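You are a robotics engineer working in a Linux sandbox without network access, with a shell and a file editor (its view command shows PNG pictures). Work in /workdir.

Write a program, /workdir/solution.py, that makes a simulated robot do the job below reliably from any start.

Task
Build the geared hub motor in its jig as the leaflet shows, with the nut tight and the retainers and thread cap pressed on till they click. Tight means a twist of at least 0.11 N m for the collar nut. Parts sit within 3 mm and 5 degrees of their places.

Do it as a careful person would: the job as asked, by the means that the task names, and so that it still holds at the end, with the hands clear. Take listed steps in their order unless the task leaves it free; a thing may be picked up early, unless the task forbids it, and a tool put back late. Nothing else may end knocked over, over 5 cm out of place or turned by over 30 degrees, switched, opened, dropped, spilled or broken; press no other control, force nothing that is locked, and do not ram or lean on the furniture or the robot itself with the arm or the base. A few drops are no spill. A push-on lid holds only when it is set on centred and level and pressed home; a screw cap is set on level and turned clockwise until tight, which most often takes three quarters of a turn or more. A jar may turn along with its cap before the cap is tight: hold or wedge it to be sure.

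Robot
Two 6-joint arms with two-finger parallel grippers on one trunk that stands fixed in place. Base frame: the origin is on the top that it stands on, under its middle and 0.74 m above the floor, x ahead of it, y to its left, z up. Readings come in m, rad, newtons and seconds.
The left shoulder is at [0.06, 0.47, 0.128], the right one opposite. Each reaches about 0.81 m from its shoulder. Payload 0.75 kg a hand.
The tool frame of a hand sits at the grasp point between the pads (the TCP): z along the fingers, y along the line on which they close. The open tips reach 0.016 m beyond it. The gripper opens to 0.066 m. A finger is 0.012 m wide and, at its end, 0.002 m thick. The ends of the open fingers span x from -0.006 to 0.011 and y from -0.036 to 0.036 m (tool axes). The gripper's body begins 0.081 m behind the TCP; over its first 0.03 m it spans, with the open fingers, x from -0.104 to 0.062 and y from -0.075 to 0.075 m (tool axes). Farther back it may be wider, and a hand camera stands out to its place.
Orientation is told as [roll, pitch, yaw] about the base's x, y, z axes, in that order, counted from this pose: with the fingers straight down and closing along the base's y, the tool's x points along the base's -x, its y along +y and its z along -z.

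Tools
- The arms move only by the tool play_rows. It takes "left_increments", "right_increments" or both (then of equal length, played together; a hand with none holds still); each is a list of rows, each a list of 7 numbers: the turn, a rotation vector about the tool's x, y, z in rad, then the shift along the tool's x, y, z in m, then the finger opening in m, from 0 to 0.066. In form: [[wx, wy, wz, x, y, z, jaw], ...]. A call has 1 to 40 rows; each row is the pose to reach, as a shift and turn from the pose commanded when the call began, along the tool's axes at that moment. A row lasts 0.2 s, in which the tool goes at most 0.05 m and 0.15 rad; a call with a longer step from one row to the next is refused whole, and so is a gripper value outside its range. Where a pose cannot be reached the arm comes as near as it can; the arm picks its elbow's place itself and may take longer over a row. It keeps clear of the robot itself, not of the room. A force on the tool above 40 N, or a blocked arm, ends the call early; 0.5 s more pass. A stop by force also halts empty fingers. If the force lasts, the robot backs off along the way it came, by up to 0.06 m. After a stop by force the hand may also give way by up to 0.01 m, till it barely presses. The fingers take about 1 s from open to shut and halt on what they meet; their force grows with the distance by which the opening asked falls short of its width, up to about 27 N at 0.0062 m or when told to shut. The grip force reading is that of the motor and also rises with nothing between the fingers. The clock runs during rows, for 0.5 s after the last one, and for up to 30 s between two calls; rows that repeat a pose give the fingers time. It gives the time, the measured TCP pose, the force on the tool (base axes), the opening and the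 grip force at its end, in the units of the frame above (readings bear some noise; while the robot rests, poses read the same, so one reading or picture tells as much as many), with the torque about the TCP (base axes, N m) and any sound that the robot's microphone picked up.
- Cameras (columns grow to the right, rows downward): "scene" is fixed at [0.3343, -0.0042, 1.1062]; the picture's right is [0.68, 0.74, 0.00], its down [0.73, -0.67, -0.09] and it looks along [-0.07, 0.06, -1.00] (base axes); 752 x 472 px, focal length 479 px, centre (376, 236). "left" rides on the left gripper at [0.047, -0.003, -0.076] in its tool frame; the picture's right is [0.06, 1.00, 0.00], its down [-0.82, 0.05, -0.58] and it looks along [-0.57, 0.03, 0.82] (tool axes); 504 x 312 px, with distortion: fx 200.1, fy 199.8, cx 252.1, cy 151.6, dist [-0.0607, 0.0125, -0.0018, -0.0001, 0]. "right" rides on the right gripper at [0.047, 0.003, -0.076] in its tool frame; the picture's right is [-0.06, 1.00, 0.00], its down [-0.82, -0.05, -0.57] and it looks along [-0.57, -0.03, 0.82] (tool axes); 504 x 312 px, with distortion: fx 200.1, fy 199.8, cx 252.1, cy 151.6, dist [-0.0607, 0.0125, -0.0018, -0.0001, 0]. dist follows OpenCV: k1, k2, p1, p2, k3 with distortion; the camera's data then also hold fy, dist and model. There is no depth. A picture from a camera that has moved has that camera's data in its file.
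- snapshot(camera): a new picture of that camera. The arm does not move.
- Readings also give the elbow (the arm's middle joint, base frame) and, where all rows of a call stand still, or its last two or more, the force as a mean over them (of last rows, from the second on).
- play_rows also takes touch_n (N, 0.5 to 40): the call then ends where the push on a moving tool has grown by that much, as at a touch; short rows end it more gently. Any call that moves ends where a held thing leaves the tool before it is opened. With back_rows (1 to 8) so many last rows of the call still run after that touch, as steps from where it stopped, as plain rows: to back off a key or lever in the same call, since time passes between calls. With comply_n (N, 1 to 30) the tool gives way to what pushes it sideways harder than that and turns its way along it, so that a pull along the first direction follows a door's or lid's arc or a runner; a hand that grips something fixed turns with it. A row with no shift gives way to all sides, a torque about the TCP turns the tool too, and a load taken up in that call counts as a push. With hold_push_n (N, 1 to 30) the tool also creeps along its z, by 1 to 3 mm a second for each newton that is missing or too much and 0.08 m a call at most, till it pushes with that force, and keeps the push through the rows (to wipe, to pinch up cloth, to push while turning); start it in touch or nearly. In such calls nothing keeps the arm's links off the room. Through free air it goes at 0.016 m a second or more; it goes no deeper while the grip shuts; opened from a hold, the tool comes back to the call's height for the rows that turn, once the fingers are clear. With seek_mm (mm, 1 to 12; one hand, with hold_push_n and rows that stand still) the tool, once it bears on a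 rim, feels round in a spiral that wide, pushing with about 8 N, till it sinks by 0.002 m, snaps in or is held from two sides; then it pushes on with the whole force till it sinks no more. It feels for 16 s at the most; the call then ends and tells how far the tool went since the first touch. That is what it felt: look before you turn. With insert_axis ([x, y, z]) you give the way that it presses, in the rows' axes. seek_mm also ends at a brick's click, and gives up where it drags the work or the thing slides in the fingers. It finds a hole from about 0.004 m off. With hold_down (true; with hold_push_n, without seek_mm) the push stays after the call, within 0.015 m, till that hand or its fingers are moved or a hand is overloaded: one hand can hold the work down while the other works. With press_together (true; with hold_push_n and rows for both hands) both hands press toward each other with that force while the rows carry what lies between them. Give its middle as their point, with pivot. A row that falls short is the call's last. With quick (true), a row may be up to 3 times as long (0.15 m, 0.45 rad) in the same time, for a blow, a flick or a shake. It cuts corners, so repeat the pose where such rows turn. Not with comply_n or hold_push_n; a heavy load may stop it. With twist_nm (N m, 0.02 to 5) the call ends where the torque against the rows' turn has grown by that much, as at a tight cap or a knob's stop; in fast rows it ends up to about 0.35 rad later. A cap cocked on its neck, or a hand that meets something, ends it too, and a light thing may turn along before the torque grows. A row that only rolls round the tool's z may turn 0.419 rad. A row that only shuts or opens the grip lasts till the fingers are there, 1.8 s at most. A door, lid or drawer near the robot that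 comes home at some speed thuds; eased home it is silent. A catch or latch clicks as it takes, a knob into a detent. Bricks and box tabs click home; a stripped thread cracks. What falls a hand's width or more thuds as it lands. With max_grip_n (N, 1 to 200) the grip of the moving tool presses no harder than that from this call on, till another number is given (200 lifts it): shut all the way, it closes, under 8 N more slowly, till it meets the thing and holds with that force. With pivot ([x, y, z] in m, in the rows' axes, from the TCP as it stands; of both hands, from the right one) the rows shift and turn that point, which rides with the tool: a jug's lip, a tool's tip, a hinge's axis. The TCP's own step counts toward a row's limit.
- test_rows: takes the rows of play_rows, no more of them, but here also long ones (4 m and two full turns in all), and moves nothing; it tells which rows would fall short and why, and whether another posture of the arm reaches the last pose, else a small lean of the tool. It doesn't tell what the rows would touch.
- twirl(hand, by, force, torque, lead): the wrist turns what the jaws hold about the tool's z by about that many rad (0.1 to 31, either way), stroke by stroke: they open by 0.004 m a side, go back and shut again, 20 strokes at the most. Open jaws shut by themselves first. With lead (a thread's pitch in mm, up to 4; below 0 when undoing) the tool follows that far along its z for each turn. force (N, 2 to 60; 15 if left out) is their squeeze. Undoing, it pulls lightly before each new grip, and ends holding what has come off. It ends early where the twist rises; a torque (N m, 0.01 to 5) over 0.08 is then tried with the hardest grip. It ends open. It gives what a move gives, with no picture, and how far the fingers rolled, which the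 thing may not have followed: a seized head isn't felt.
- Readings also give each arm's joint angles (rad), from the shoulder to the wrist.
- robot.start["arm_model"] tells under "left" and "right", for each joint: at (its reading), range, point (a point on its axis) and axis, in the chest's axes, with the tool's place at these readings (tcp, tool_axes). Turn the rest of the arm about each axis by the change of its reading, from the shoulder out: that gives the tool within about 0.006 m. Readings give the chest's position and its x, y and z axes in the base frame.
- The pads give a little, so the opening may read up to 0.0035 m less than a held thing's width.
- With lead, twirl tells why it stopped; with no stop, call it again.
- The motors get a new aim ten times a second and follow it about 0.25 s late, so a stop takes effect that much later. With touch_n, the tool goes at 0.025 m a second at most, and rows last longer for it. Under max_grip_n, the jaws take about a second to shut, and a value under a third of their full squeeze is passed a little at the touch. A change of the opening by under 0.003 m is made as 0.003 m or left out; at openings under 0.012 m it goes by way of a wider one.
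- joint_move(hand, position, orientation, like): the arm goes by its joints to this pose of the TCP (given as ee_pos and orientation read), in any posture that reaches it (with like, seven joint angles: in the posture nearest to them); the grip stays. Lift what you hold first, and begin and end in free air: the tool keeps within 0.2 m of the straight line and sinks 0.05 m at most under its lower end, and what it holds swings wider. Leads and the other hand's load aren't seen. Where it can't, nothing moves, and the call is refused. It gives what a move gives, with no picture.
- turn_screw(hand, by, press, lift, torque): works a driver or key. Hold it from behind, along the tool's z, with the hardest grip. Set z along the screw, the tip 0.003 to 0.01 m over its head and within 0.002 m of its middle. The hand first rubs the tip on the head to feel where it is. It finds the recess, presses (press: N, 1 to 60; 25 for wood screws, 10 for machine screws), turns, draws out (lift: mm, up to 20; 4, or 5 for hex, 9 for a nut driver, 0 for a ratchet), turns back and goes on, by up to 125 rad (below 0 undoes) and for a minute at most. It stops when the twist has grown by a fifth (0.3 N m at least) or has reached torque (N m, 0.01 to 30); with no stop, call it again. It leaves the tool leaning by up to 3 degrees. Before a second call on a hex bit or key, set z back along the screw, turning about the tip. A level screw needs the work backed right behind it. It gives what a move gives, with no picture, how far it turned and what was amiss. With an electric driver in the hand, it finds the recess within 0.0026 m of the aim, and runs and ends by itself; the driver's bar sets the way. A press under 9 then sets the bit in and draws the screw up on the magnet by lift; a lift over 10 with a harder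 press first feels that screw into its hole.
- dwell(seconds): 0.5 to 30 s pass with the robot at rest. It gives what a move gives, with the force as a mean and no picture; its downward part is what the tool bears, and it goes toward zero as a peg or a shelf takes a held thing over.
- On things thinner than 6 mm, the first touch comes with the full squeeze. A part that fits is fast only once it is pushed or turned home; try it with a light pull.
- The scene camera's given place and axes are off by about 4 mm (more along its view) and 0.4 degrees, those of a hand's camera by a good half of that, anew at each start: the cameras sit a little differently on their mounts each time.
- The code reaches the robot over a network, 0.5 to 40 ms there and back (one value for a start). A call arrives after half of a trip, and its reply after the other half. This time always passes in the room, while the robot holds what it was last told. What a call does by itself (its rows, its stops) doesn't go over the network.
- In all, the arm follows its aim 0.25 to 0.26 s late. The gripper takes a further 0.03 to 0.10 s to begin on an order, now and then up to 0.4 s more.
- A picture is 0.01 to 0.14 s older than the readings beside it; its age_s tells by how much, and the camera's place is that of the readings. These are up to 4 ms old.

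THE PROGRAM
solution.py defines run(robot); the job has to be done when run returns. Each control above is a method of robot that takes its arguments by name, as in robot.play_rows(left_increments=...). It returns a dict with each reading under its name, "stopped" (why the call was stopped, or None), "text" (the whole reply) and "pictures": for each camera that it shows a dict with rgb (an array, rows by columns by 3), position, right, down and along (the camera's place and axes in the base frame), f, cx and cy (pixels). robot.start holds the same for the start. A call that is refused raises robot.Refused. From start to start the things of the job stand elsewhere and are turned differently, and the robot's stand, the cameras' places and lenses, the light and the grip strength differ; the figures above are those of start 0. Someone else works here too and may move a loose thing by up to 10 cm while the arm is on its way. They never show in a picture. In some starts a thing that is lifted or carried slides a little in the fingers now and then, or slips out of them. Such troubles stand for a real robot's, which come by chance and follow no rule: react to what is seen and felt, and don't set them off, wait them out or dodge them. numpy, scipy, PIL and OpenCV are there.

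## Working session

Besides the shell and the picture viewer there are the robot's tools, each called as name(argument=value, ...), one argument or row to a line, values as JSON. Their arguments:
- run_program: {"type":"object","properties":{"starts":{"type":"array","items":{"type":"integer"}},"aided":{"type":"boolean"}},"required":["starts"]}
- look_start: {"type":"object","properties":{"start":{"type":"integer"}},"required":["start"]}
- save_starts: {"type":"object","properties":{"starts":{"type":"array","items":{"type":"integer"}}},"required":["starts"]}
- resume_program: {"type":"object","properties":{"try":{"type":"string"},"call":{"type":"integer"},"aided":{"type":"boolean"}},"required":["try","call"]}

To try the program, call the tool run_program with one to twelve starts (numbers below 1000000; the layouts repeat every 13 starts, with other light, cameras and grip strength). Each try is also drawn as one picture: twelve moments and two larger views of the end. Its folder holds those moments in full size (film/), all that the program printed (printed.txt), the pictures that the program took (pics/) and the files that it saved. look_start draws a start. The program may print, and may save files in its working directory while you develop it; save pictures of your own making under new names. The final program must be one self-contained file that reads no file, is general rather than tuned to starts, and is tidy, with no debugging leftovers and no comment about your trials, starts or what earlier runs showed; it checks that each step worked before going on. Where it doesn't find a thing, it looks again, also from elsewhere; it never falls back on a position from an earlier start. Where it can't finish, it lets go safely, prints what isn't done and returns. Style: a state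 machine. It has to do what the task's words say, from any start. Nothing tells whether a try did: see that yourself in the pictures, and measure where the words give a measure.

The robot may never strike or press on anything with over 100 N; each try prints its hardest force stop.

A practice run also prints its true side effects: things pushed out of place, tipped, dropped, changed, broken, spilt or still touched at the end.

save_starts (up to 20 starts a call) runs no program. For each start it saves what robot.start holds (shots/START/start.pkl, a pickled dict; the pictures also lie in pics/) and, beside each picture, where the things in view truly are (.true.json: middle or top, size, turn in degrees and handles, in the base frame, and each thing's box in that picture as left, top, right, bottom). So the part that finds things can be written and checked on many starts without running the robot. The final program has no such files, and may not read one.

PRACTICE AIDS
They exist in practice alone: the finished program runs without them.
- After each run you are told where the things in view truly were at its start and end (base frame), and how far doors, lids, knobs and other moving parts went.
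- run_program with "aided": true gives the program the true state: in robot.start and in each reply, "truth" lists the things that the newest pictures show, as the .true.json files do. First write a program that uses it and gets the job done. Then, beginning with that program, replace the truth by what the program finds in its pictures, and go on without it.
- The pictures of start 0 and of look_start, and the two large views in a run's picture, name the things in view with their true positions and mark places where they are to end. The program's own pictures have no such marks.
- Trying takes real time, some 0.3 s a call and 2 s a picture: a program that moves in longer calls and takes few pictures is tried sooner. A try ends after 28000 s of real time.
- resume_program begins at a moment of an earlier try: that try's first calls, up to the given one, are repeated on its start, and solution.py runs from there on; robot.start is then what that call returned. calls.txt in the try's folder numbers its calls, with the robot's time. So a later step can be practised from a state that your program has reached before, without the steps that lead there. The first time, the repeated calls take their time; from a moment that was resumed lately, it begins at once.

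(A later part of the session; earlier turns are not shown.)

run_program(
  starts=[72,73,74,75,76,77,78,79],
  aided=true,
)

```text
start 72: the program ran to its end; ended at 1314 s after 664 calls; force stops 0; side effects: none; picture: runs/063_start72/film.png
truly, at the start (base frame, m): drive cover middle [0.291, -0.172, 0.009], turned 78.0 degrees; sealed bearing middle [0.142, -0.071, 0.005], turned 87.0 degrees; long axle middle [0.065, -0.235, 0.101], turned 90.0 degrees; planet carrier middle [0.306, -0.302, 0.019], turned 90.0 degrees; planet gear middle [0.172, -0.133, 0.006], turned 104.0 degrees; planet gear middle [0.172, -0.21, 0.006], turned 113.0 degrees; planet gear middle [0.167, -0.296, 0.006], turned 130.0 degrees; rotor bell middle [0.065, -0.15, 0.034], turned 90.0 degrees; small stator middle [0.33, 0.154, 0.019], turned 89.0 degrees; hub shell middle [0.016, 0.147, 0.046], turned 76.0 degrees; top cover middle [0.32, 0.304, 0.008], turned 92.0 degrees; sealed bearing middle [0.176, 0.157, 0.005], turned 98.0 degrees; dust seal middle [0.178, 0.266, 0.005], turned 57.0 degrees; brass spacer middle [-0.005, 0.325, 0.007], turned 118.0 degrees; thick washer middle [0.2, 0.425, 0.016], turned 90.0 degrees; gear retainer middle [0.329, -0.07, 0.005], turned 123.0 degrees
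truly, at the end (base frame, m): drive cover middle [0.17, 0.04, 0.049], turned 60.0 degrees; sealed bearing middle [0.142, -0.071, 0.005], turned 87.0 degrees; long axle middle [0.172, 0.04, 0.105], turned 90.0 degrees; planet carrier middle [0.172, 0.04, 0.082], turned -67.0 degrees; planet gear middle [0.148, 0.058, 0.08], turned 113.0 degrees; planet gear middle [0.2, 0.051, 0.079], turned -2.0 degrees; planet gear middle [0.168, 0.01, 0.079], turned -58.0 degrees; rotor bell middle [0.172, 0.039, 0.099], turned 34.0 degrees; small stator middle [0.172, 0.039, 0.12], turned 68.0 degrees; hub shell middle [-0.129, 0.343, 0.046], turned -22.0 degrees; top cover middle [0.32, 0.304, 0.008], turned 92.0 degrees; dust seal middle [0.178, 0.266, 0.005], turned 57.0 degrees; brass spacer middle [-0.005, 0.325, 0.007], turned 118.0 degrees; thick washer middle [0.2, 0.425, 0.016], turned 90.0 degrees; gear retainer middle [0.2, 0.051, 0.09], turned 42.0 degrees; collar nut middle [0.132, 0.334, 0.007], turned 64.0 degrees
Stopped: the shell slipped out of the fingers. Not fitted: shell, top cover.
calls 664 real 1846 cpu 310 mem 550 0gras:SLIP 11DROP 11reco 11sear 11insp 12DROP 12reco 12searx3

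start 73: the program ran to its end; ended at 1391 s after 761 calls; force stops 0; side effects: none; picture: runs/063_start73/film.png
truly, at the start (base frame, m): drive cover middle [0.302, -0.142, 0.009], turned 74.0 degrees; long axle middle [0.065, -0.235, 0.101], turned 90.0 degrees; planet carrier middle [0.281, -0.313, 0.019], turned 76.0 degrees; planet gear middle [0.154, -0.251, 0.006], turned 78.0 degrees; planet gear middle [0.156, -0.31, 0.006], turned 86.0 degrees; rotor bell middle [0.065, -0.15, 0.034], turned 90.0 degrees; small stator middle [0.296, 0.191, 0.019], turned 98.0 degrees; hub shell middle [-0.007, 0.168, 0.046], turned 90.0 degrees; top cover middle [0.304, 0.332, 0.008], turned 87.0 degrees; sealed bearing middle [0.158, 0.227, 0.005], turned 122.0 degrees; dust seal middle [0.173, 0.303, 0.005], turned 117.0 degrees; brass spacer middle [0.059, 0.305, 0.007], turned 59.0 degrees; thick washer middle [0.2, 0.425, 0.016], turned 90.0 degrees; gear retainer middle [0.335, -0.019, 0.005], turned 50.0 degrees; gear retainer middle [0.29, 0.017, 0.005], turned 64.0 degrees; gear retainer middle [0.354, 0.065, 0.005], turned 55.0 degrees
truly, at the end (base frame, m): sealed bearing middle [0.176, -0.073, 0.005], turned 85.0 degrees; long axle middle [0.17, 0.04, 0.105], turned 90.0 degrees; small stator middle [0.17, 0.04, 0.119], turned 78.0 degrees; hub shell middle [0.17, 0.039, 0.091], turned 132.0 degrees; top cover middle [0.17, 0.04, 0.141], turned 6.0 degrees; dust seal middle [0.173, 0.303, 0.005], turned 117.0 degrees; brass spacer middle [0.059, 0.305, 0.007], turned 59.0 degrees; thick washer middle [0.2, 0.425, 0.016], turned 90.0 degrees; collar nut middle [0.007, 0.333, 0.007], turned 109.0 degrees; thread cap middle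 [0.263, 0.421, 0.007], turned 60.0 degrees
The hub motor is built.
calls 761 real 1912 cpu 288 mem 417 0DROP 0reco 0sear 0insp 0detour 11DROP 11reco 11sear 11insp 12DROP 12reco 12sear 12insp 13DROP 13reco 13sear 13insp 13detour

start 74: the program ran to its end; ended at 1164 s after 554 calls; force stops 0; side effects: none; picture: runs/063_start74/film.png
truly, at the start (base frame, m): drive cover middle [0.295, -0.217, 0.009], turned 94.0 degrees; sealed bearing middle [0.186, -0.222, 0.005], turned 97.0 degrees; long axle middle [0.065, -0.335, 0.101], turned 90.0 degrees; planet carrier middle [0.28, -0.354, 0.019], turned 99.0 degrees; planet gear middle [0.179, -0.289, 0.006], turned 96.0 degrees; planet gear middle [0.157, -0.346, 0.006], turned 79.0 degrees; planet gear middle [0.266, -0.453, 0.006], turned 57.0 degrees; rotor bell middle [0.065, -0.25, 0.034], turned 90.0 degrees; small stator middle [0.284, 0.085, 0.019], turned 86.0 degrees; hub shell middle [0.033, 0.14, 0.046], turned 89.0 degrees; top cover middle [0.304, 0.206, 0.008], turned 92.0 degrees; sealed bearing middle [0.169, 0.126, 0.005], turned 114.0 degrees; dust seal middle [0.162, 0.214, 0.005], turned 122.0 degrees; brass spacer middle [0.071, 0.27, 0.007], turned 105.0 degrees; thick washer middle [0.2, 0.325, 0.016], turned 90.0 degrees; gear retainer middle [0.304, -0.12, 0.005], turned 127.0 degrees
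truly, at the end (base frame, m): drive cover middle [0.17, -0.06, 0.049], turned 131.0 degrees; sealed bearing middle [0.198, -0.281, 0.005], turned 67.0 degrees; long axle middle [0.17, -0.06, 0.105], turned 87.0 degrees; planet carrier middle [0.17, -0.06, 0.082], turned 48.0 degrees; planet gear middle [0.164, -0.089, 0.079], turned -36.0 degrees; planet gear middle [0.148, -0.04, 0.079], turned 159.0 degrees; planet gear middle [0.198, -0.051, 0.079], turned 89.0 degrees; rotor bell middle [0.182, -0.17, 0.031], turned 171.0 degrees; small stator middle [0.284, 0.085, 0.019], turned 86.0 degrees; hub shell middle [0.033, 0.14, 0.046], turned 89.0 degrees; top cover middle [0.304, 0.206, 0.008], turned 92.0 degrees; dust seal middle [0.162, 0.214, 0.005], turned 122.0 degrees; brass spacer middle [0.071, 0.27, 0.007], turned 105.0 degrees; thick washer middle [0.2, 0.325, 0.016], turned 90.0 degrees; gear retainer middle [0.164, -0.089, 0.09], turned 145.0 degrees; gear retainer middle [0.198, -0.051, 0.09], turned -152.0 degrees
Stopped: the bell lies where no arm can take it. Not fitted: bell, stator, shell, top cover.
calls 554 real 1684 cpu 366 mem 396 0DROP 0reco 0sear 0insp 3DROP 3reco 3sear 3insp 10DROP 10reco 10sear 10insp 10sear 10insp 10sear 10insp

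start 75: the program ran to its end; ended at 1503 s after 820 calls; force stops 0; side effects: none; picture: runs/063_start75/film.png
truly, at the start (base frame, m): drive cover middle [0.282, -0.17, 0.009], turned 96.0 degrees; sealed bearing middle [0.182, -0.129, 0.005], turned 70.0 degrees; long axle middle [0.065, -0.285, 0.101], turned 90.0 degrees; planet carrier middle [0.276, -0.32, 0.019], turned 74.0 degrees; planet gear middle [0.159, -0.194, 0.006], turned 92.0 degrees; planet gear middle [0.184, -0.417, 0.006], turned 71.0 degrees; rotor bell middle [0.065, -0.2, 0.034], turned 90.0 degrees; small stator middle [0.322, 0.11, 0.019], turned 75.0 degrees; hub shell middle [0.101, 0.179, 0.046], turned 93.0 degrees; top cover middle [0.31, 0.277, 0.008], turned 82.0 degrees; sealed bearing middle [0.232, 0.108, 0.005], turned 61.0 degrees; dust seal middle [0.098, 0.322, 0.005], turned 97.0 degrees; brass spacer middle [0.216, 0.249, 0.007], turned 85.0 degrees; thick washer middle [0.2, 0.375, 0.016], turned 90.0 degrees; gear retainer middle [0.341, -0.041, 0.005], turned 79.0 degrees; gear retainer middle [0.277, -0.032, 0.005], turned 59.0 degrees
truly, at the end (base frame, m): long axle middle [0.17, -0.01, 0.105], turned 90.0 degrees; small stator middle [0.17, -0.01, 0.119], turned 25.0 degrees; hub shell middle [0.17, -0.011, 0.091], turned 115.0 degrees; top cover middle [0.169, -0.01, 0.141], turned -62.0 degrees; sealed bearing middle [0.232, 0.108, 0.005], turned 61.0 degrees; dust seal middle [0.098, 0.322, 0.005], turned 97.0 degrees; brass spacer middle [0.216, 0.249, 0.007], turned 85.0 degrees; thick washer middle [0.2, 0.375, 0.016], turned 90.0 degrees; collar nut middle [-0.002, 0.359, 0.007], turned 114.0 degrees; thread cap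 middle [0.367, 0.394, 0.007], turned 111.0 degrees
The hub motor is built.
calls 820 real 2062 cpu 331 mem 410 0DROP 0reco 0sear 0insp 0detour 11DROP 11reco 11sear 11insp 11detour 12reac 12sear 12insp 12DROP 12reco 12sear 12insp 13DROP 13reco 13sear 13insp 13detour

start 76: the program ran to its end; ended at 1573 s after 893 calls; force stops 0; side effects: none; picture: runs/063_start76/film.png
truly, at the start (base frame, m): drive cover middle [0.304, -0.229, 0.009], turned 88.0 degrees; sealed bearing middle [0.263, -0.128, 0.005], turned 97.0 degrees; long axle middle [0.065, -0.285, 0.101], turned 90.0 degrees; planet carrier middle [0.324, -0.366, 0.019], turned 93.0 degrees; planet gear middle [0.196, -0.306, 0.006], turned 83.0 degrees; planet gear middle [0.208, -0.383, 0.006], turned 99.0 degrees; rotor bell middle [0.065, -0.2, 0.034], turned 90.0 degrees; small stator middle [0.321, 0.133, 0.019], turned 110.0 degrees; hub shell middle [0.017, 0.135, 0.046], turned 83.0 degrees; top cover middle [0.322, 0.29, 0.008], turned 90.0 degrees; sealed bearing middle [0.194, 0.154, 0.005], turned 105.0 degrees; dust seal middle [0.142, 0.325, 0.005], turned 65.0 degrees; brass spacer middle [0.049, 0.315, 0.007], turned 96.0 degrees; thick washer middle [0.2, 0.375, 0.016], turned 90.0 degrees; gear retainer middle [0.322, -0.051, 0.005], turned 69.0 degrees; gear retainer middle [0.343, -0.003, 0.005], turned 129.0 degrees
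truly, at the end (base frame, m): sealed bearing middle [0.264, -0.129, 0.005], turned 97.0 degrees; long axle middle [0.17, -0.01, 0.105], turned 91.0 degrees; small stator middle [0.17, -0.01, 0.12], turned 60.0 degrees; hub shell middle [0.169, -0.01, 0.091], turned 111.0 degrees; top cover middle [0.17, -0.01, 0.141], turned 45.0 degrees; thick washer middle [0.2, 0.375, 0.016], turned 90.0 degrees; collar nut middle [0.093, 0.243, 0.007], turned 127.0 degrees
The hub motor is built.
calls 893 real 2183 cpu 328 mem 414 0DROP 0reco 0sear 0insp 0detour 9insex6 9set_ 9insex3 11DROP 11reco 11sear 11insp 11carr:SLIP 11reco 11sear 11insp 12DROP 12reco 12sear 12insp 13DROP 13reco 13sear 13insp

start 77: the program ran to its end; ended at 1411 s after 712 calls; force stops 0; side effects: none; picture: runs/063_start77/film.png
truly, at the start (base frame, m): drive cover middle [0.278, -0.113, 0.009], turned 88.0 degrees; sealed bearing middle [0.15, -0.07, 0.005], turned 82.0 degrees; long axle middle [0.065, -0.235, 0.101], turned 90.0 degrees; planet carrier middle [0.306, -0.262, 0.019], turned 68.0 degrees; planet gear middle [0.171, -0.147, 0.006], turned 72.0 degrees; planet gear middle [0.184, -0.208, 0.006], turned 79.0 degrees; rotor bell middle [0.065, -0.15, 0.034], turned 90.0 degrees; small stator middle [0.335, 0.201, 0.019], turned 99.0 degrees; hub shell middle [0.023, 0.149, 0.046], turned 66.0 degrees; top cover middle [0.286, 0.32, 0.008], turned 91.0 degrees; sealed bearing middle [0.207, 0.186, 0.005], turned 66.0 degrees; dust seal middle [0.152, 0.375, 0.005], turned 90.0 degrees; brass spacer middle [0.087, 0.331, 0.007], turned 54.0 degrees; thick washer middle [0.2, 0.425, 0.016], turned 90.0 degrees; gear retainer middle [0.195, -0.084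, 0.005], turned 78.0 degrees; gear retainer middle [0.282, -0.012, 0.005], turned 95.0 degrees
truly, at the end (base frame, m): drive cover middle [0.171, 0.04, 0.049], turned 103.0 degrees; sealed bearing middle [0.15, -0.07, 0.005], turned 82.0 degrees; long axle middle [0.172, 0.04, 0.105], turned 90.0 degrees; planet carrier middle [0.171, 0.04, 0.082], turned 166.0 degrees; planet gear middle [0.15, 0.061, 0.08], turned 62.0 degrees; planet gear middle [0.2, 0.048, 0.078], turned -41.0 degrees; rotor bell middle [0.172, 0.04, 0.099], turned 29.0 degrees; small stator middle [0.172, 0.04, 0.12], turned 59.0 degrees; hub shell middle [-0.161, 0.353, 0.067], turned -60.0 degrees; top cover middle [0.286, 0.32, 0.008], turned 91.0 degrees; dust seal middle [0.152, 0.375, 0.005], turned 90.0 degrees; thick washer middle [0.2, 0.425, 0.016], turned 90.0 degrees; collar nut middle [0.15, 0.299, 0.007], turned 89.0 degrees; thread cap middle [0.257, 0.474, 0.007], turned 87.0 degrees
Stopped: the shell slipped out of the fingers. Not fitted: shell, top cover.
calls 712 real 1973 cpu 347 mem 600 3DROP 3reco 3sear 3insp 11DROP 11reco 11sear 11insp 11detour 12DROP 12reco 12searx3

start 78: the program ran to its end; ended at 1287 s after 621 calls; force stops 0; side effects: none; picture: runs/063_start78/film.png
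truly, at the start (base frame, m): drive cover middle [0.31, -0.119, 0.009], turned 90.0 degrees; sealed bearing middle [0.157, -0.111, 0.005], turned 121.0 degrees; planet carrier middle [0.295, -0.278, 0.019], turned 61.0 degrees; planet gear middle [0.158, -0.186, 0.006], turned 77.0 degrees; planet gear middle [0.198, -0.254, 0.006], turned 71.0 degrees; planet gear middle [0.101, -0.345, 0.006], turned 58.0 degrees; rotor bell middle [0.065, -0.15, 0.034], turned 90.0 degrees; small stator middle [0.3, 0.19, 0.019], turned 85.0 degrees; hub shell middle [0.013, 0.153, 0.046], turned 70.0 degrees; top cover middle [0.309, 0.307, 0.008], turned 93.0 degrees; sealed bearing middle [0.178, 0.17, 0.005], turned 122.0 degrees; dust seal middle [0.206, 0.344, 0.005], turned 107.0 degrees; brass spacer middle [0.208, 0.233, 0.007], turned 60.0 degrees; thick washer middle [0.2, 0.425, 0.016], turned 90.0 degrees; gear retainer middle [0.272, 0.124, 0.005], turned 80.0 degrees; gear retainer middle [0.349, 0.021, 0.005], turned 97.0 degrees
truly, at the end (base frame, m): drive cover middle [0.17, 0.04, 0.049], turned 106.0 degrees; long axle middle [0.17, 0.04, 0.105], turned 94.0 degrees; small stator middle [0.3, 0.19, 0.019], turned 85.0 degrees; hub shell middle [0.013, 0.153, 0.046], turned 70.0 degrees; top cover middle [0.309, 0.307, 0.008], turned 93.0 degrees; dust seal middle [0.206, 0.344, 0.005], turned 107.0 degrees; brass spacer middle [0.208, 0.233, 0.007], turned 60.0 degrees; thick washer middle [0.2, 0.425, 0.016], turned 90.0 degrees; collar nut middle [0.136, 0.363, 0.007], turned 84.0 degrees; thread cap middle [0.233, 0.479, 0.007], turned 112.0 degrees
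Stopped: the bell slipped out of the fingers. Not fitted: bell, stator, shell, top cover.
calls 621 real 1767 cpu 295 mem 602 3DROP 3reco 3sear 3insp 3detour 10DROP 10reco 10sear 10insp 10searx2 10insp

start 79: the program ran to its end; ended at 1133 s after 549 calls; force stops 0; side effects: none; picture: runs/063_start79/film.png
truly, at the start (base frame, m): drive cover middle [0.277, -0.145, 0.009], turned 92.0 degrees; sealed bearing middle [0.056, -0.065, 0.005], turned 90.0 degrees; long axle middle [0.065, -0.235, 0.101], turned 90.0 degrees; planet carrier middle [0.315, -0.28, 0.019], turned 111.0 degrees; planet gear middle [0.159, -0.161, 0.006], turned 62.0 degrees; planet gear middle [0.172, -0.23, 0.006], turned 60.0 degrees; planet gear middle [0.125, -0.311, 0.006], turned 98.0 degrees; rotor bell middle [0.065, -0.15, 0.034], turned 90.0 degrees; small stator middle [0.32, 0.188, 0.019], turned 105.0 degrees; hub shell middle [0.035, 0.194, 0.046], turned 72.0 degrees; top cover middle [0.303, 0.323, 0.008], turned 88.0 degrees; sealed bearing middle [0.169, 0.23, 0.005], turned 123.0 degrees; thick washer middle [0.2, 0.425, 0.016], turned 90.0 degrees; gear retainer middle [0.361, 0.022, 0.005], turned 87.0 degrees; gear retainer middle [0.283, 0.003, 0.005], turned 65.0 degrees; gear retainer middle [0.305, 0.052, 0.005], turned 84.0 degrees
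truly, at the end (base frame, m): drive cover middle [0.17, 0.04, 0.049], turned 108.0 degrees; long axle middle [0.17, 0.04, 0.105], turned 96.0 degrees; planet carrier middle [0.17, 0.04, 0.082], turned 15.0 degrees; planet gear middle [0.199, 0.032, 0.079], turned 0.0 degrees; planet gear middle [0.149, 0.018, 0.079], turned -74.0 degrees; planet gear middle [0.162, 0.069, 0.079], turned 109.0 degrees; rotor bell middle [-0.294, -0.145, 0.045], turned -84.0 degrees; small stator middle [0.32, 0.188, 0.019], turned 105.0 degrees; hub shell middle [0.035, 0.194, 0.046], turned 72.0 degrees; top cover middle [0.303, 0.323, 0.008], turned 88.0 degrees; sealed bearing middle [0.169, 0.23, 0.005], turned 123.0 degrees; dust seal middle [0.168, 0.371, 0.005], turned 100.0 degrees; brass spacer middle [0.108, 0.358, 0.007], turned 97.0 degrees; thick washer middle [0.2, 0.425, 0.016], turned 90.0 degrees; gear retainer middle [0.149, 0.019, 0.09], turned 173.0 degrees; gear retainer middle [0.199, 0.032, 0.09], turned 153.0 degrees
Stopped: the bell slipped out of the fingers. Not fitted: bell, stator, shell, top cover.
calls 549 real 1569 cpu 266 mem 588 0DROP 0reco 0sear 0insp 10DROP 10reco 10searx3
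```

```bash
cd /workdir; grep -h "DROP shell\|DROP bell" runs/063_start7[24789]/log.txt; awk '/^CHOOSE 9/{f=1} /^CHOOSE 10/{exit} f' runs/063_start76/log.txt | grep -v '^    look' | sed -E 's/ t [0-9]+ real.*//; s/ T -?0\.[0-9]+ w / w /' | tr -s ' ' | cut -c1-140 | awk '/^ALIGN/{a++} a<3 || /fit carrier/' | head -70
```

```text
  DROP shell 0.78 [137.  51. 215.]
  DROP bell 0.40 [ 107. -164.  141.]
  DROP shell 0.83 [155.  43. 216.]
  DROP bell 0.66 [145.   9. 226.]
  DROP bell 0.80 [161.  31. 250.]
CHOOSE 9 retainer call 455
 plan right to carrier m4.3 at [345. 1. 0.] lean 20 twist 1 -> 4
REACH 9 retainer call 455
 fit retainer s0.92 n78 at [344.3 1.1 0. ] d [-0.2 -0.3 0. ] [0. 0. 0.] tilt 0.0 ERR [144.2 -1.6 -85.5] tilt 0
GRASP 9 retainer call 459
 460 tip [-0.9 -0. 15. ] F [-2.6 -2.6 0.5] w 28.0 
 461 tip [0.4 0.3 3.9] F [-0.2 -0.1 1.5] w 28.0 
 462 tip [ 1.1 -0.9 2.1] F [-0.4 0.5 0.4] w 12.8 
 fit retainer s0.84 n43 at [345.6 0.8 0. ] d [ 1.3 -0.3 0. ] [0. 0. 0.] tilt 0.0 ERR [145.5 -1.9 -85.5] tilt 0
 464 tip [ 0.5 -0.7 42.2] F [ 0.1 1. -3. ] w 12.8 
CARRY 9 retainer call 464
 fit retainer s0.98 n43 at [346.2 0.5 40.6] d [-0.1 -0.1 0. ] [-0.9 0.4 0. ] tilt 1.3 ERR [146.1 -2.1 -44.9] tilt 0
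 fit retainer s0.64 n44 at [347.3 2.3 38.6] d [1. 1.7 2.1] [ 4.2 -2.5 -0. ] tilt 4.6 ERR [147. -0.6 -46.9] tilt 0
ALIGN 9 retainer call 467
 fit retainer s0.98 n43 at [166.2 -37.9 104.1] d [-0. -0.1 0.1] [-0. -0.1 -0. ] tilt 0.3 ERR [-33.9 -40.6 18.6] tilt 0
 fit retainer s0.51 n43 at [166.6 -35.8 102.1] d [0.4 2. 2.2] [ 4.6 -0.8 -0. ] tilt 5.0 ERR [-33.6 -38.8 16.6] tilt 0
 469 part [-0.1 -0.6 95.2] tilt 0.1 F [ 0.6 -0.6 1.4] w 12.8 
INSERT 9 retainer call 469
 470 part [-0.5 -0.3 93.8] tilt 0.1 F [-0.3 1.2 1.7] w 12.8 
 471 part [-0.1 0.2 92.1] tilt 0.1 F [-0.1 0.6 2.5] w 12.8 
 472 part [ 0.3 0.3 90.9] tilt 0.1 F [-0.1 -1.4 3.8] w 12.8 
 473 part [ 0.5 -0.2 90.7] tilt 0.2 F [-1.1 -3.2 6.5] w 12.8 
 474 part [ 0.4 -0.1 90.6] tilt 0.2 F [-1.8 -2.4 6.1] w 12.8 
 475 part [ 0.6 -0.2 99.8] tilt 0.1 F [-0.4 0.7 -1.8] w 12.8 
ALIGN 9 retainer call 475
 fit retainer s0.91 n43 at [166. -37.3 100.1] d [-0. -0.2 0.2] [-0.1 -0.1 -0. ] tilt 0.5 ERR [-34.1 -41. 14.6] tilt 0
 fit retainer s0.43 n43 at [166.4 -35.1 98. ] d [0.4 2. 2.1] [ 4.7 -0.8 -0. ] tilt 5.3 ERR [-33.8 -39.2 12.5] tilt 0
 fit retainer s0.93 n43 at [165.8 -38.2 100.9] d [-0.2 -1.1 1. ] [-0.8 0.1 0.1] tilt 0.5 ERR [-34.3 -41.9 15.4] tilt 0
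 fit carrier s0.72 n202 at [172.1 -6.4 63. ] d [0.4 1.1 0. ] [ 0. -0. -1.2] tilt 0.5 ERR [ 1. 0. -0.] tilt 0
 fit carrier s0.72 n202 at [172.1 -6.5 63. ] d [0.4 1.1 0. ] [0. 0. 4.7] tilt 0.5 ERR [ 1. 0. -0.] tilt 0
 477 part [ 0.7 -0.9 94.2] tilt 0.1 F [0.5 0.3 1.4] w 12.8 
 478 part [ 0.4 -0.5 94. ] tilt 0.3 F [-0.8 0.4 0.7] w 12.8 
 479 part [ 0.4 -0.5 94. ] tilt 0.3 F [-0.6 0.9 -0.2] w 12.8 
 480 part [ 0. -0. 93.7] tilt 0.4 F [0.2 1.3 0.7] w 12.8 
INSERT 9 retainer call 480
 481 part [-0.5 -0.7 91.9] tilt 0.1 F [0.6 2.8 1.8] w 12.8 
 482 part [-0.3 -0.4 91.6] tilt 0.4 F [-0.2 -2.6 6.5] w 12.8 
 483 part [-0.4 0.4 91. ] tilt 0.2 F [-1.3 -6.4 4.4] w 12.8 
 484 part [-0.2 0.2 90.7] tilt 0.2 F [-1.6 -3.7 5.6] w 12.8 
 485 part [-0.2 0.2 90.6] tilt 0.1 F [-1.5 -3.8 5.1] w 12.8 
 486 part [ 0.8 0.3 99.7] tilt 0.1 F [ 0.2 0.4 -2. ] w 12.8 
 fit carrier s0.71 n210 at [172.2 -6.3 63. ] d [0.1 0.1 0. ] [ 0. -0. -0.2] tilt 0.5 ERR [ 1.1 0.2 -0. ] tilt 0
 fit carrier s0.70 n210 at [172.2 -6.3 63. ] d [0.1 0.1 0. ] [-0. 0. 5.8] tilt 0.5 ERR [ 1.1 0.1 -0. ] tilt 0
 fit carrier s0.72 n227 at [172.1 -6.2 63. ] d [-0.1 0. 0. ] [-0. 0. 0.7] tilt 0.5 ERR [ 0.9 0.2 -0. ] tilt 0
 fit carrier s0.71 n227 at [172.1 -6.3 63. ] d [-0.1 0. 0. ] [-0. 0.1 -5.3] tilt 0.5 ERR [ 0.9 0.2 -0. ] tilt 0
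 fit carrier s0.69 n223 at [171.3 -6. 63. ] d [-0.8 0.2 0. ] [0. 0. 1.7] tilt 0.5 ERR [ 0.1 0.4 -0. ] tilt 0
 fit carrier s0.69 n225 at [172.2 -6.2 63. ] d [0.1 0. 0. ] [-0. 0.1 -6. ] tilt 0.5 ERR [ 1. 0.2 -0. ] tilt 0
 fit carrier s0.64 n242 at [171.8 -6.2 63. ] d [ 0.5 -0.1 0. ] [ 0. -0. -1.] tilt 0.5 ERR [ 0.6 0.3 -0. ] tilt 0
 fit carrier s0.65 n242 at [171.9 -6.2 63. ] d [ 0.6 -0.1 0. ] [ 0. -0. 4.7] tilt 0.5 ERR [ 0.7 0.3 -0. ] tilt 0
 fit carrier s0.70 n1182 at [171.7 -6.4 63. ] d [-0.2 -0.6 0. ] [0. 0. 1.5] tilt 0.2 ERR [-0.5 0.2 -0. ] tilt 0
 fit carrier s0.70 n1182 at [171.7 -6.3 63. ] d [-0.2 -0.6 0. ] [-0. -0. -4.5] tilt 0.2 ERR [-0.5 0.2 -0. ] tilt 0
 fit carrier s0.69 n314 at [171.6 -5.9 63. ] d [-0.1 0.5 0. ] [0. 0. 0.2] tilt 0.2 ERR [-0.6 0.7 -0. ] tilt 0
 fit carrier s0.68 n314 at [171.6 -5.9 63. ] d [-0.1 0.5 0. ] [-0. -0. -5.8] tilt 0.2 ERR [-0.6 0.7 -0. ] tilt 0
 fit carrier s0.69 n311 at [171.5 -6.3 63. ] d [-0. -0.4 0. ] [0. 0. 0.6] tilt 0.2 ERR [-0.6 0.3 -0. ] tilt 0
 fit carrier s0.69 n311 at [171.5 -6.3 63. ] d [-0.1 -0.4 0. ] [ 0. 0. -5.4] tilt 0.2 ERR [-0.6 0.3 -0. ] tilt 0
 fit carrier s0.70 n308 at [171.3 -6.4 63. ] d [-0.3 -0.1 0. ] [-0. -0. 0.3] tilt 0.2 ERR [ 0.1 0.2 -0. ] tilt 0
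 fit carrier s0.70 n308 at [171.3 -6.4 63. ] d [-0.3 -0.1 0. ] [-0. -0. -5.7] tilt 0.2 ERR [ 0.1 0.2 -0. ] tilt 0
 fit carrier s0.66 n250 at [171.2 -6.5 63. ] d [-0.1 -0.1 0. ] [-0. -0. -0.] tilt 0.2 ERR [-0. 0.1 -0. ] tilt 0
 fit carrier s0.65 n251 at [171.2 -6.5 63. ] d [-0.1 -0.1 0. ] [-0. -0. 5.9] tilt 0.2 ERR [ 0. 0.1 -0. ] tilt 0
 fit carrier s0.74 n1144 at [171.3 -6.8 63. ] d [0.4 0.1 0. ] [ 0. 0. -0.5] tilt 0.4 ERR [-0. 0.7 -0. ] tilt 0
 fit carrier s0.74 n1144 at [171.3 -6.8 63. ] d [0.4 0.1 0. ] [0. 0. 5.5] tilt 0.4 ERR [-0. 0.7 -0. ] tilt 0
 fit carrier s0.69 n1171 at [171.3 -7.2 63. ] d [-0. -0.2 0. ] [ 0. -0. 0.4] tilt 0.5 ERR [ 0.1 0.2 -0. ] tilt 0
 fit carrier s0.70 n1171 at [171.3 -7.2 63. ] d [-0.1 -0.2 0. ] [-0. 0.1 -5.6] tilt 0.5 ERR [ 0.1 0.3 -0. ] tilt 0
```

```bash
cd /workdir && ls && wc -l src/* && cat build.py
```

```text
build.py
cam.py
dev.py
devlib.py
ed.py
ev.py
exp
fing.py
fing2.py
fit1.py
hf.py
kin.py
lg.py
lib0.py
mv.py
pics
prof.py
prof2.py
prof3.py
refine.py
rf.py
runs
setshape.py
sfm.py
shots
sl.py
solution.py
src
src_044
src_047
src_048
src_050
src_052
src_056
src_061
src_old
start0
t1.py
t10.py
t11.py
t12.py
t13.py
t14.py
t15.py
t16.py
t17.py
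t18.py
t19.py
t2.py
t20.py
t21.py
t22.py
t23.py
t24.py
t25.py
t26.py
t27.py
t28.py
t29.py
t3.py
t30.py
t31.py
t32.py
t33.py
t34.py
t35.py
t36.py
t37.py
t38.py
t39.py
t4.py
t40.py
t41.py
t42.py
t43.py
t44.py
t45.py
t46.py
t47.py
t48.py
t49.py
t5.py
t50.py
t51.py
t52.py
t53.py
t54.py
t55.py
t56.py
t57.py
t57b.py
t58.py
t59.py
t6.py
t60.py
t61.py
t62.py
t63.py
t64.py
t65.py
t66.py
t67.py
t68.py
t69.py
t7.py
t70.py
t71.py
t72.py
t73.py
t74.py
t75.py
t76.py
t77.py
t78.py
t79.py
t8.py
t80.py
t9.py
tf.py
tools.py
tp.py
v
   181 src/10_geometry.py
   243 src/20_model.py
   176 src/30_edges.py
   108 src/35_shapes.py
   126 src/37_find.py
    96 src/40_space.py
   380 src/50_arm.py
   167 src/60_job.py
   327 src/70_cell.py
   232 src/80_plan.py
   477 src/90_machine.py
  2513 total
import sys,glob
src=''.join(open(p).read() for p in sorted(glob.glob('/workdir/src/[1-9]*.py')))
if len(sys.argv)>1: src+=open('/workdir/devlib.py').read()+open('/workdir/exp/trace.py').read()+'\n'+'\n'.join(open(a).read() if a.endswith('.py') else a for a in sys.argv[2:])+'\n'
compile(src,'solution.py','exec'); open('/workdir/solution.py','w').write(src); print(len(src.splitlines()),'lines')
```

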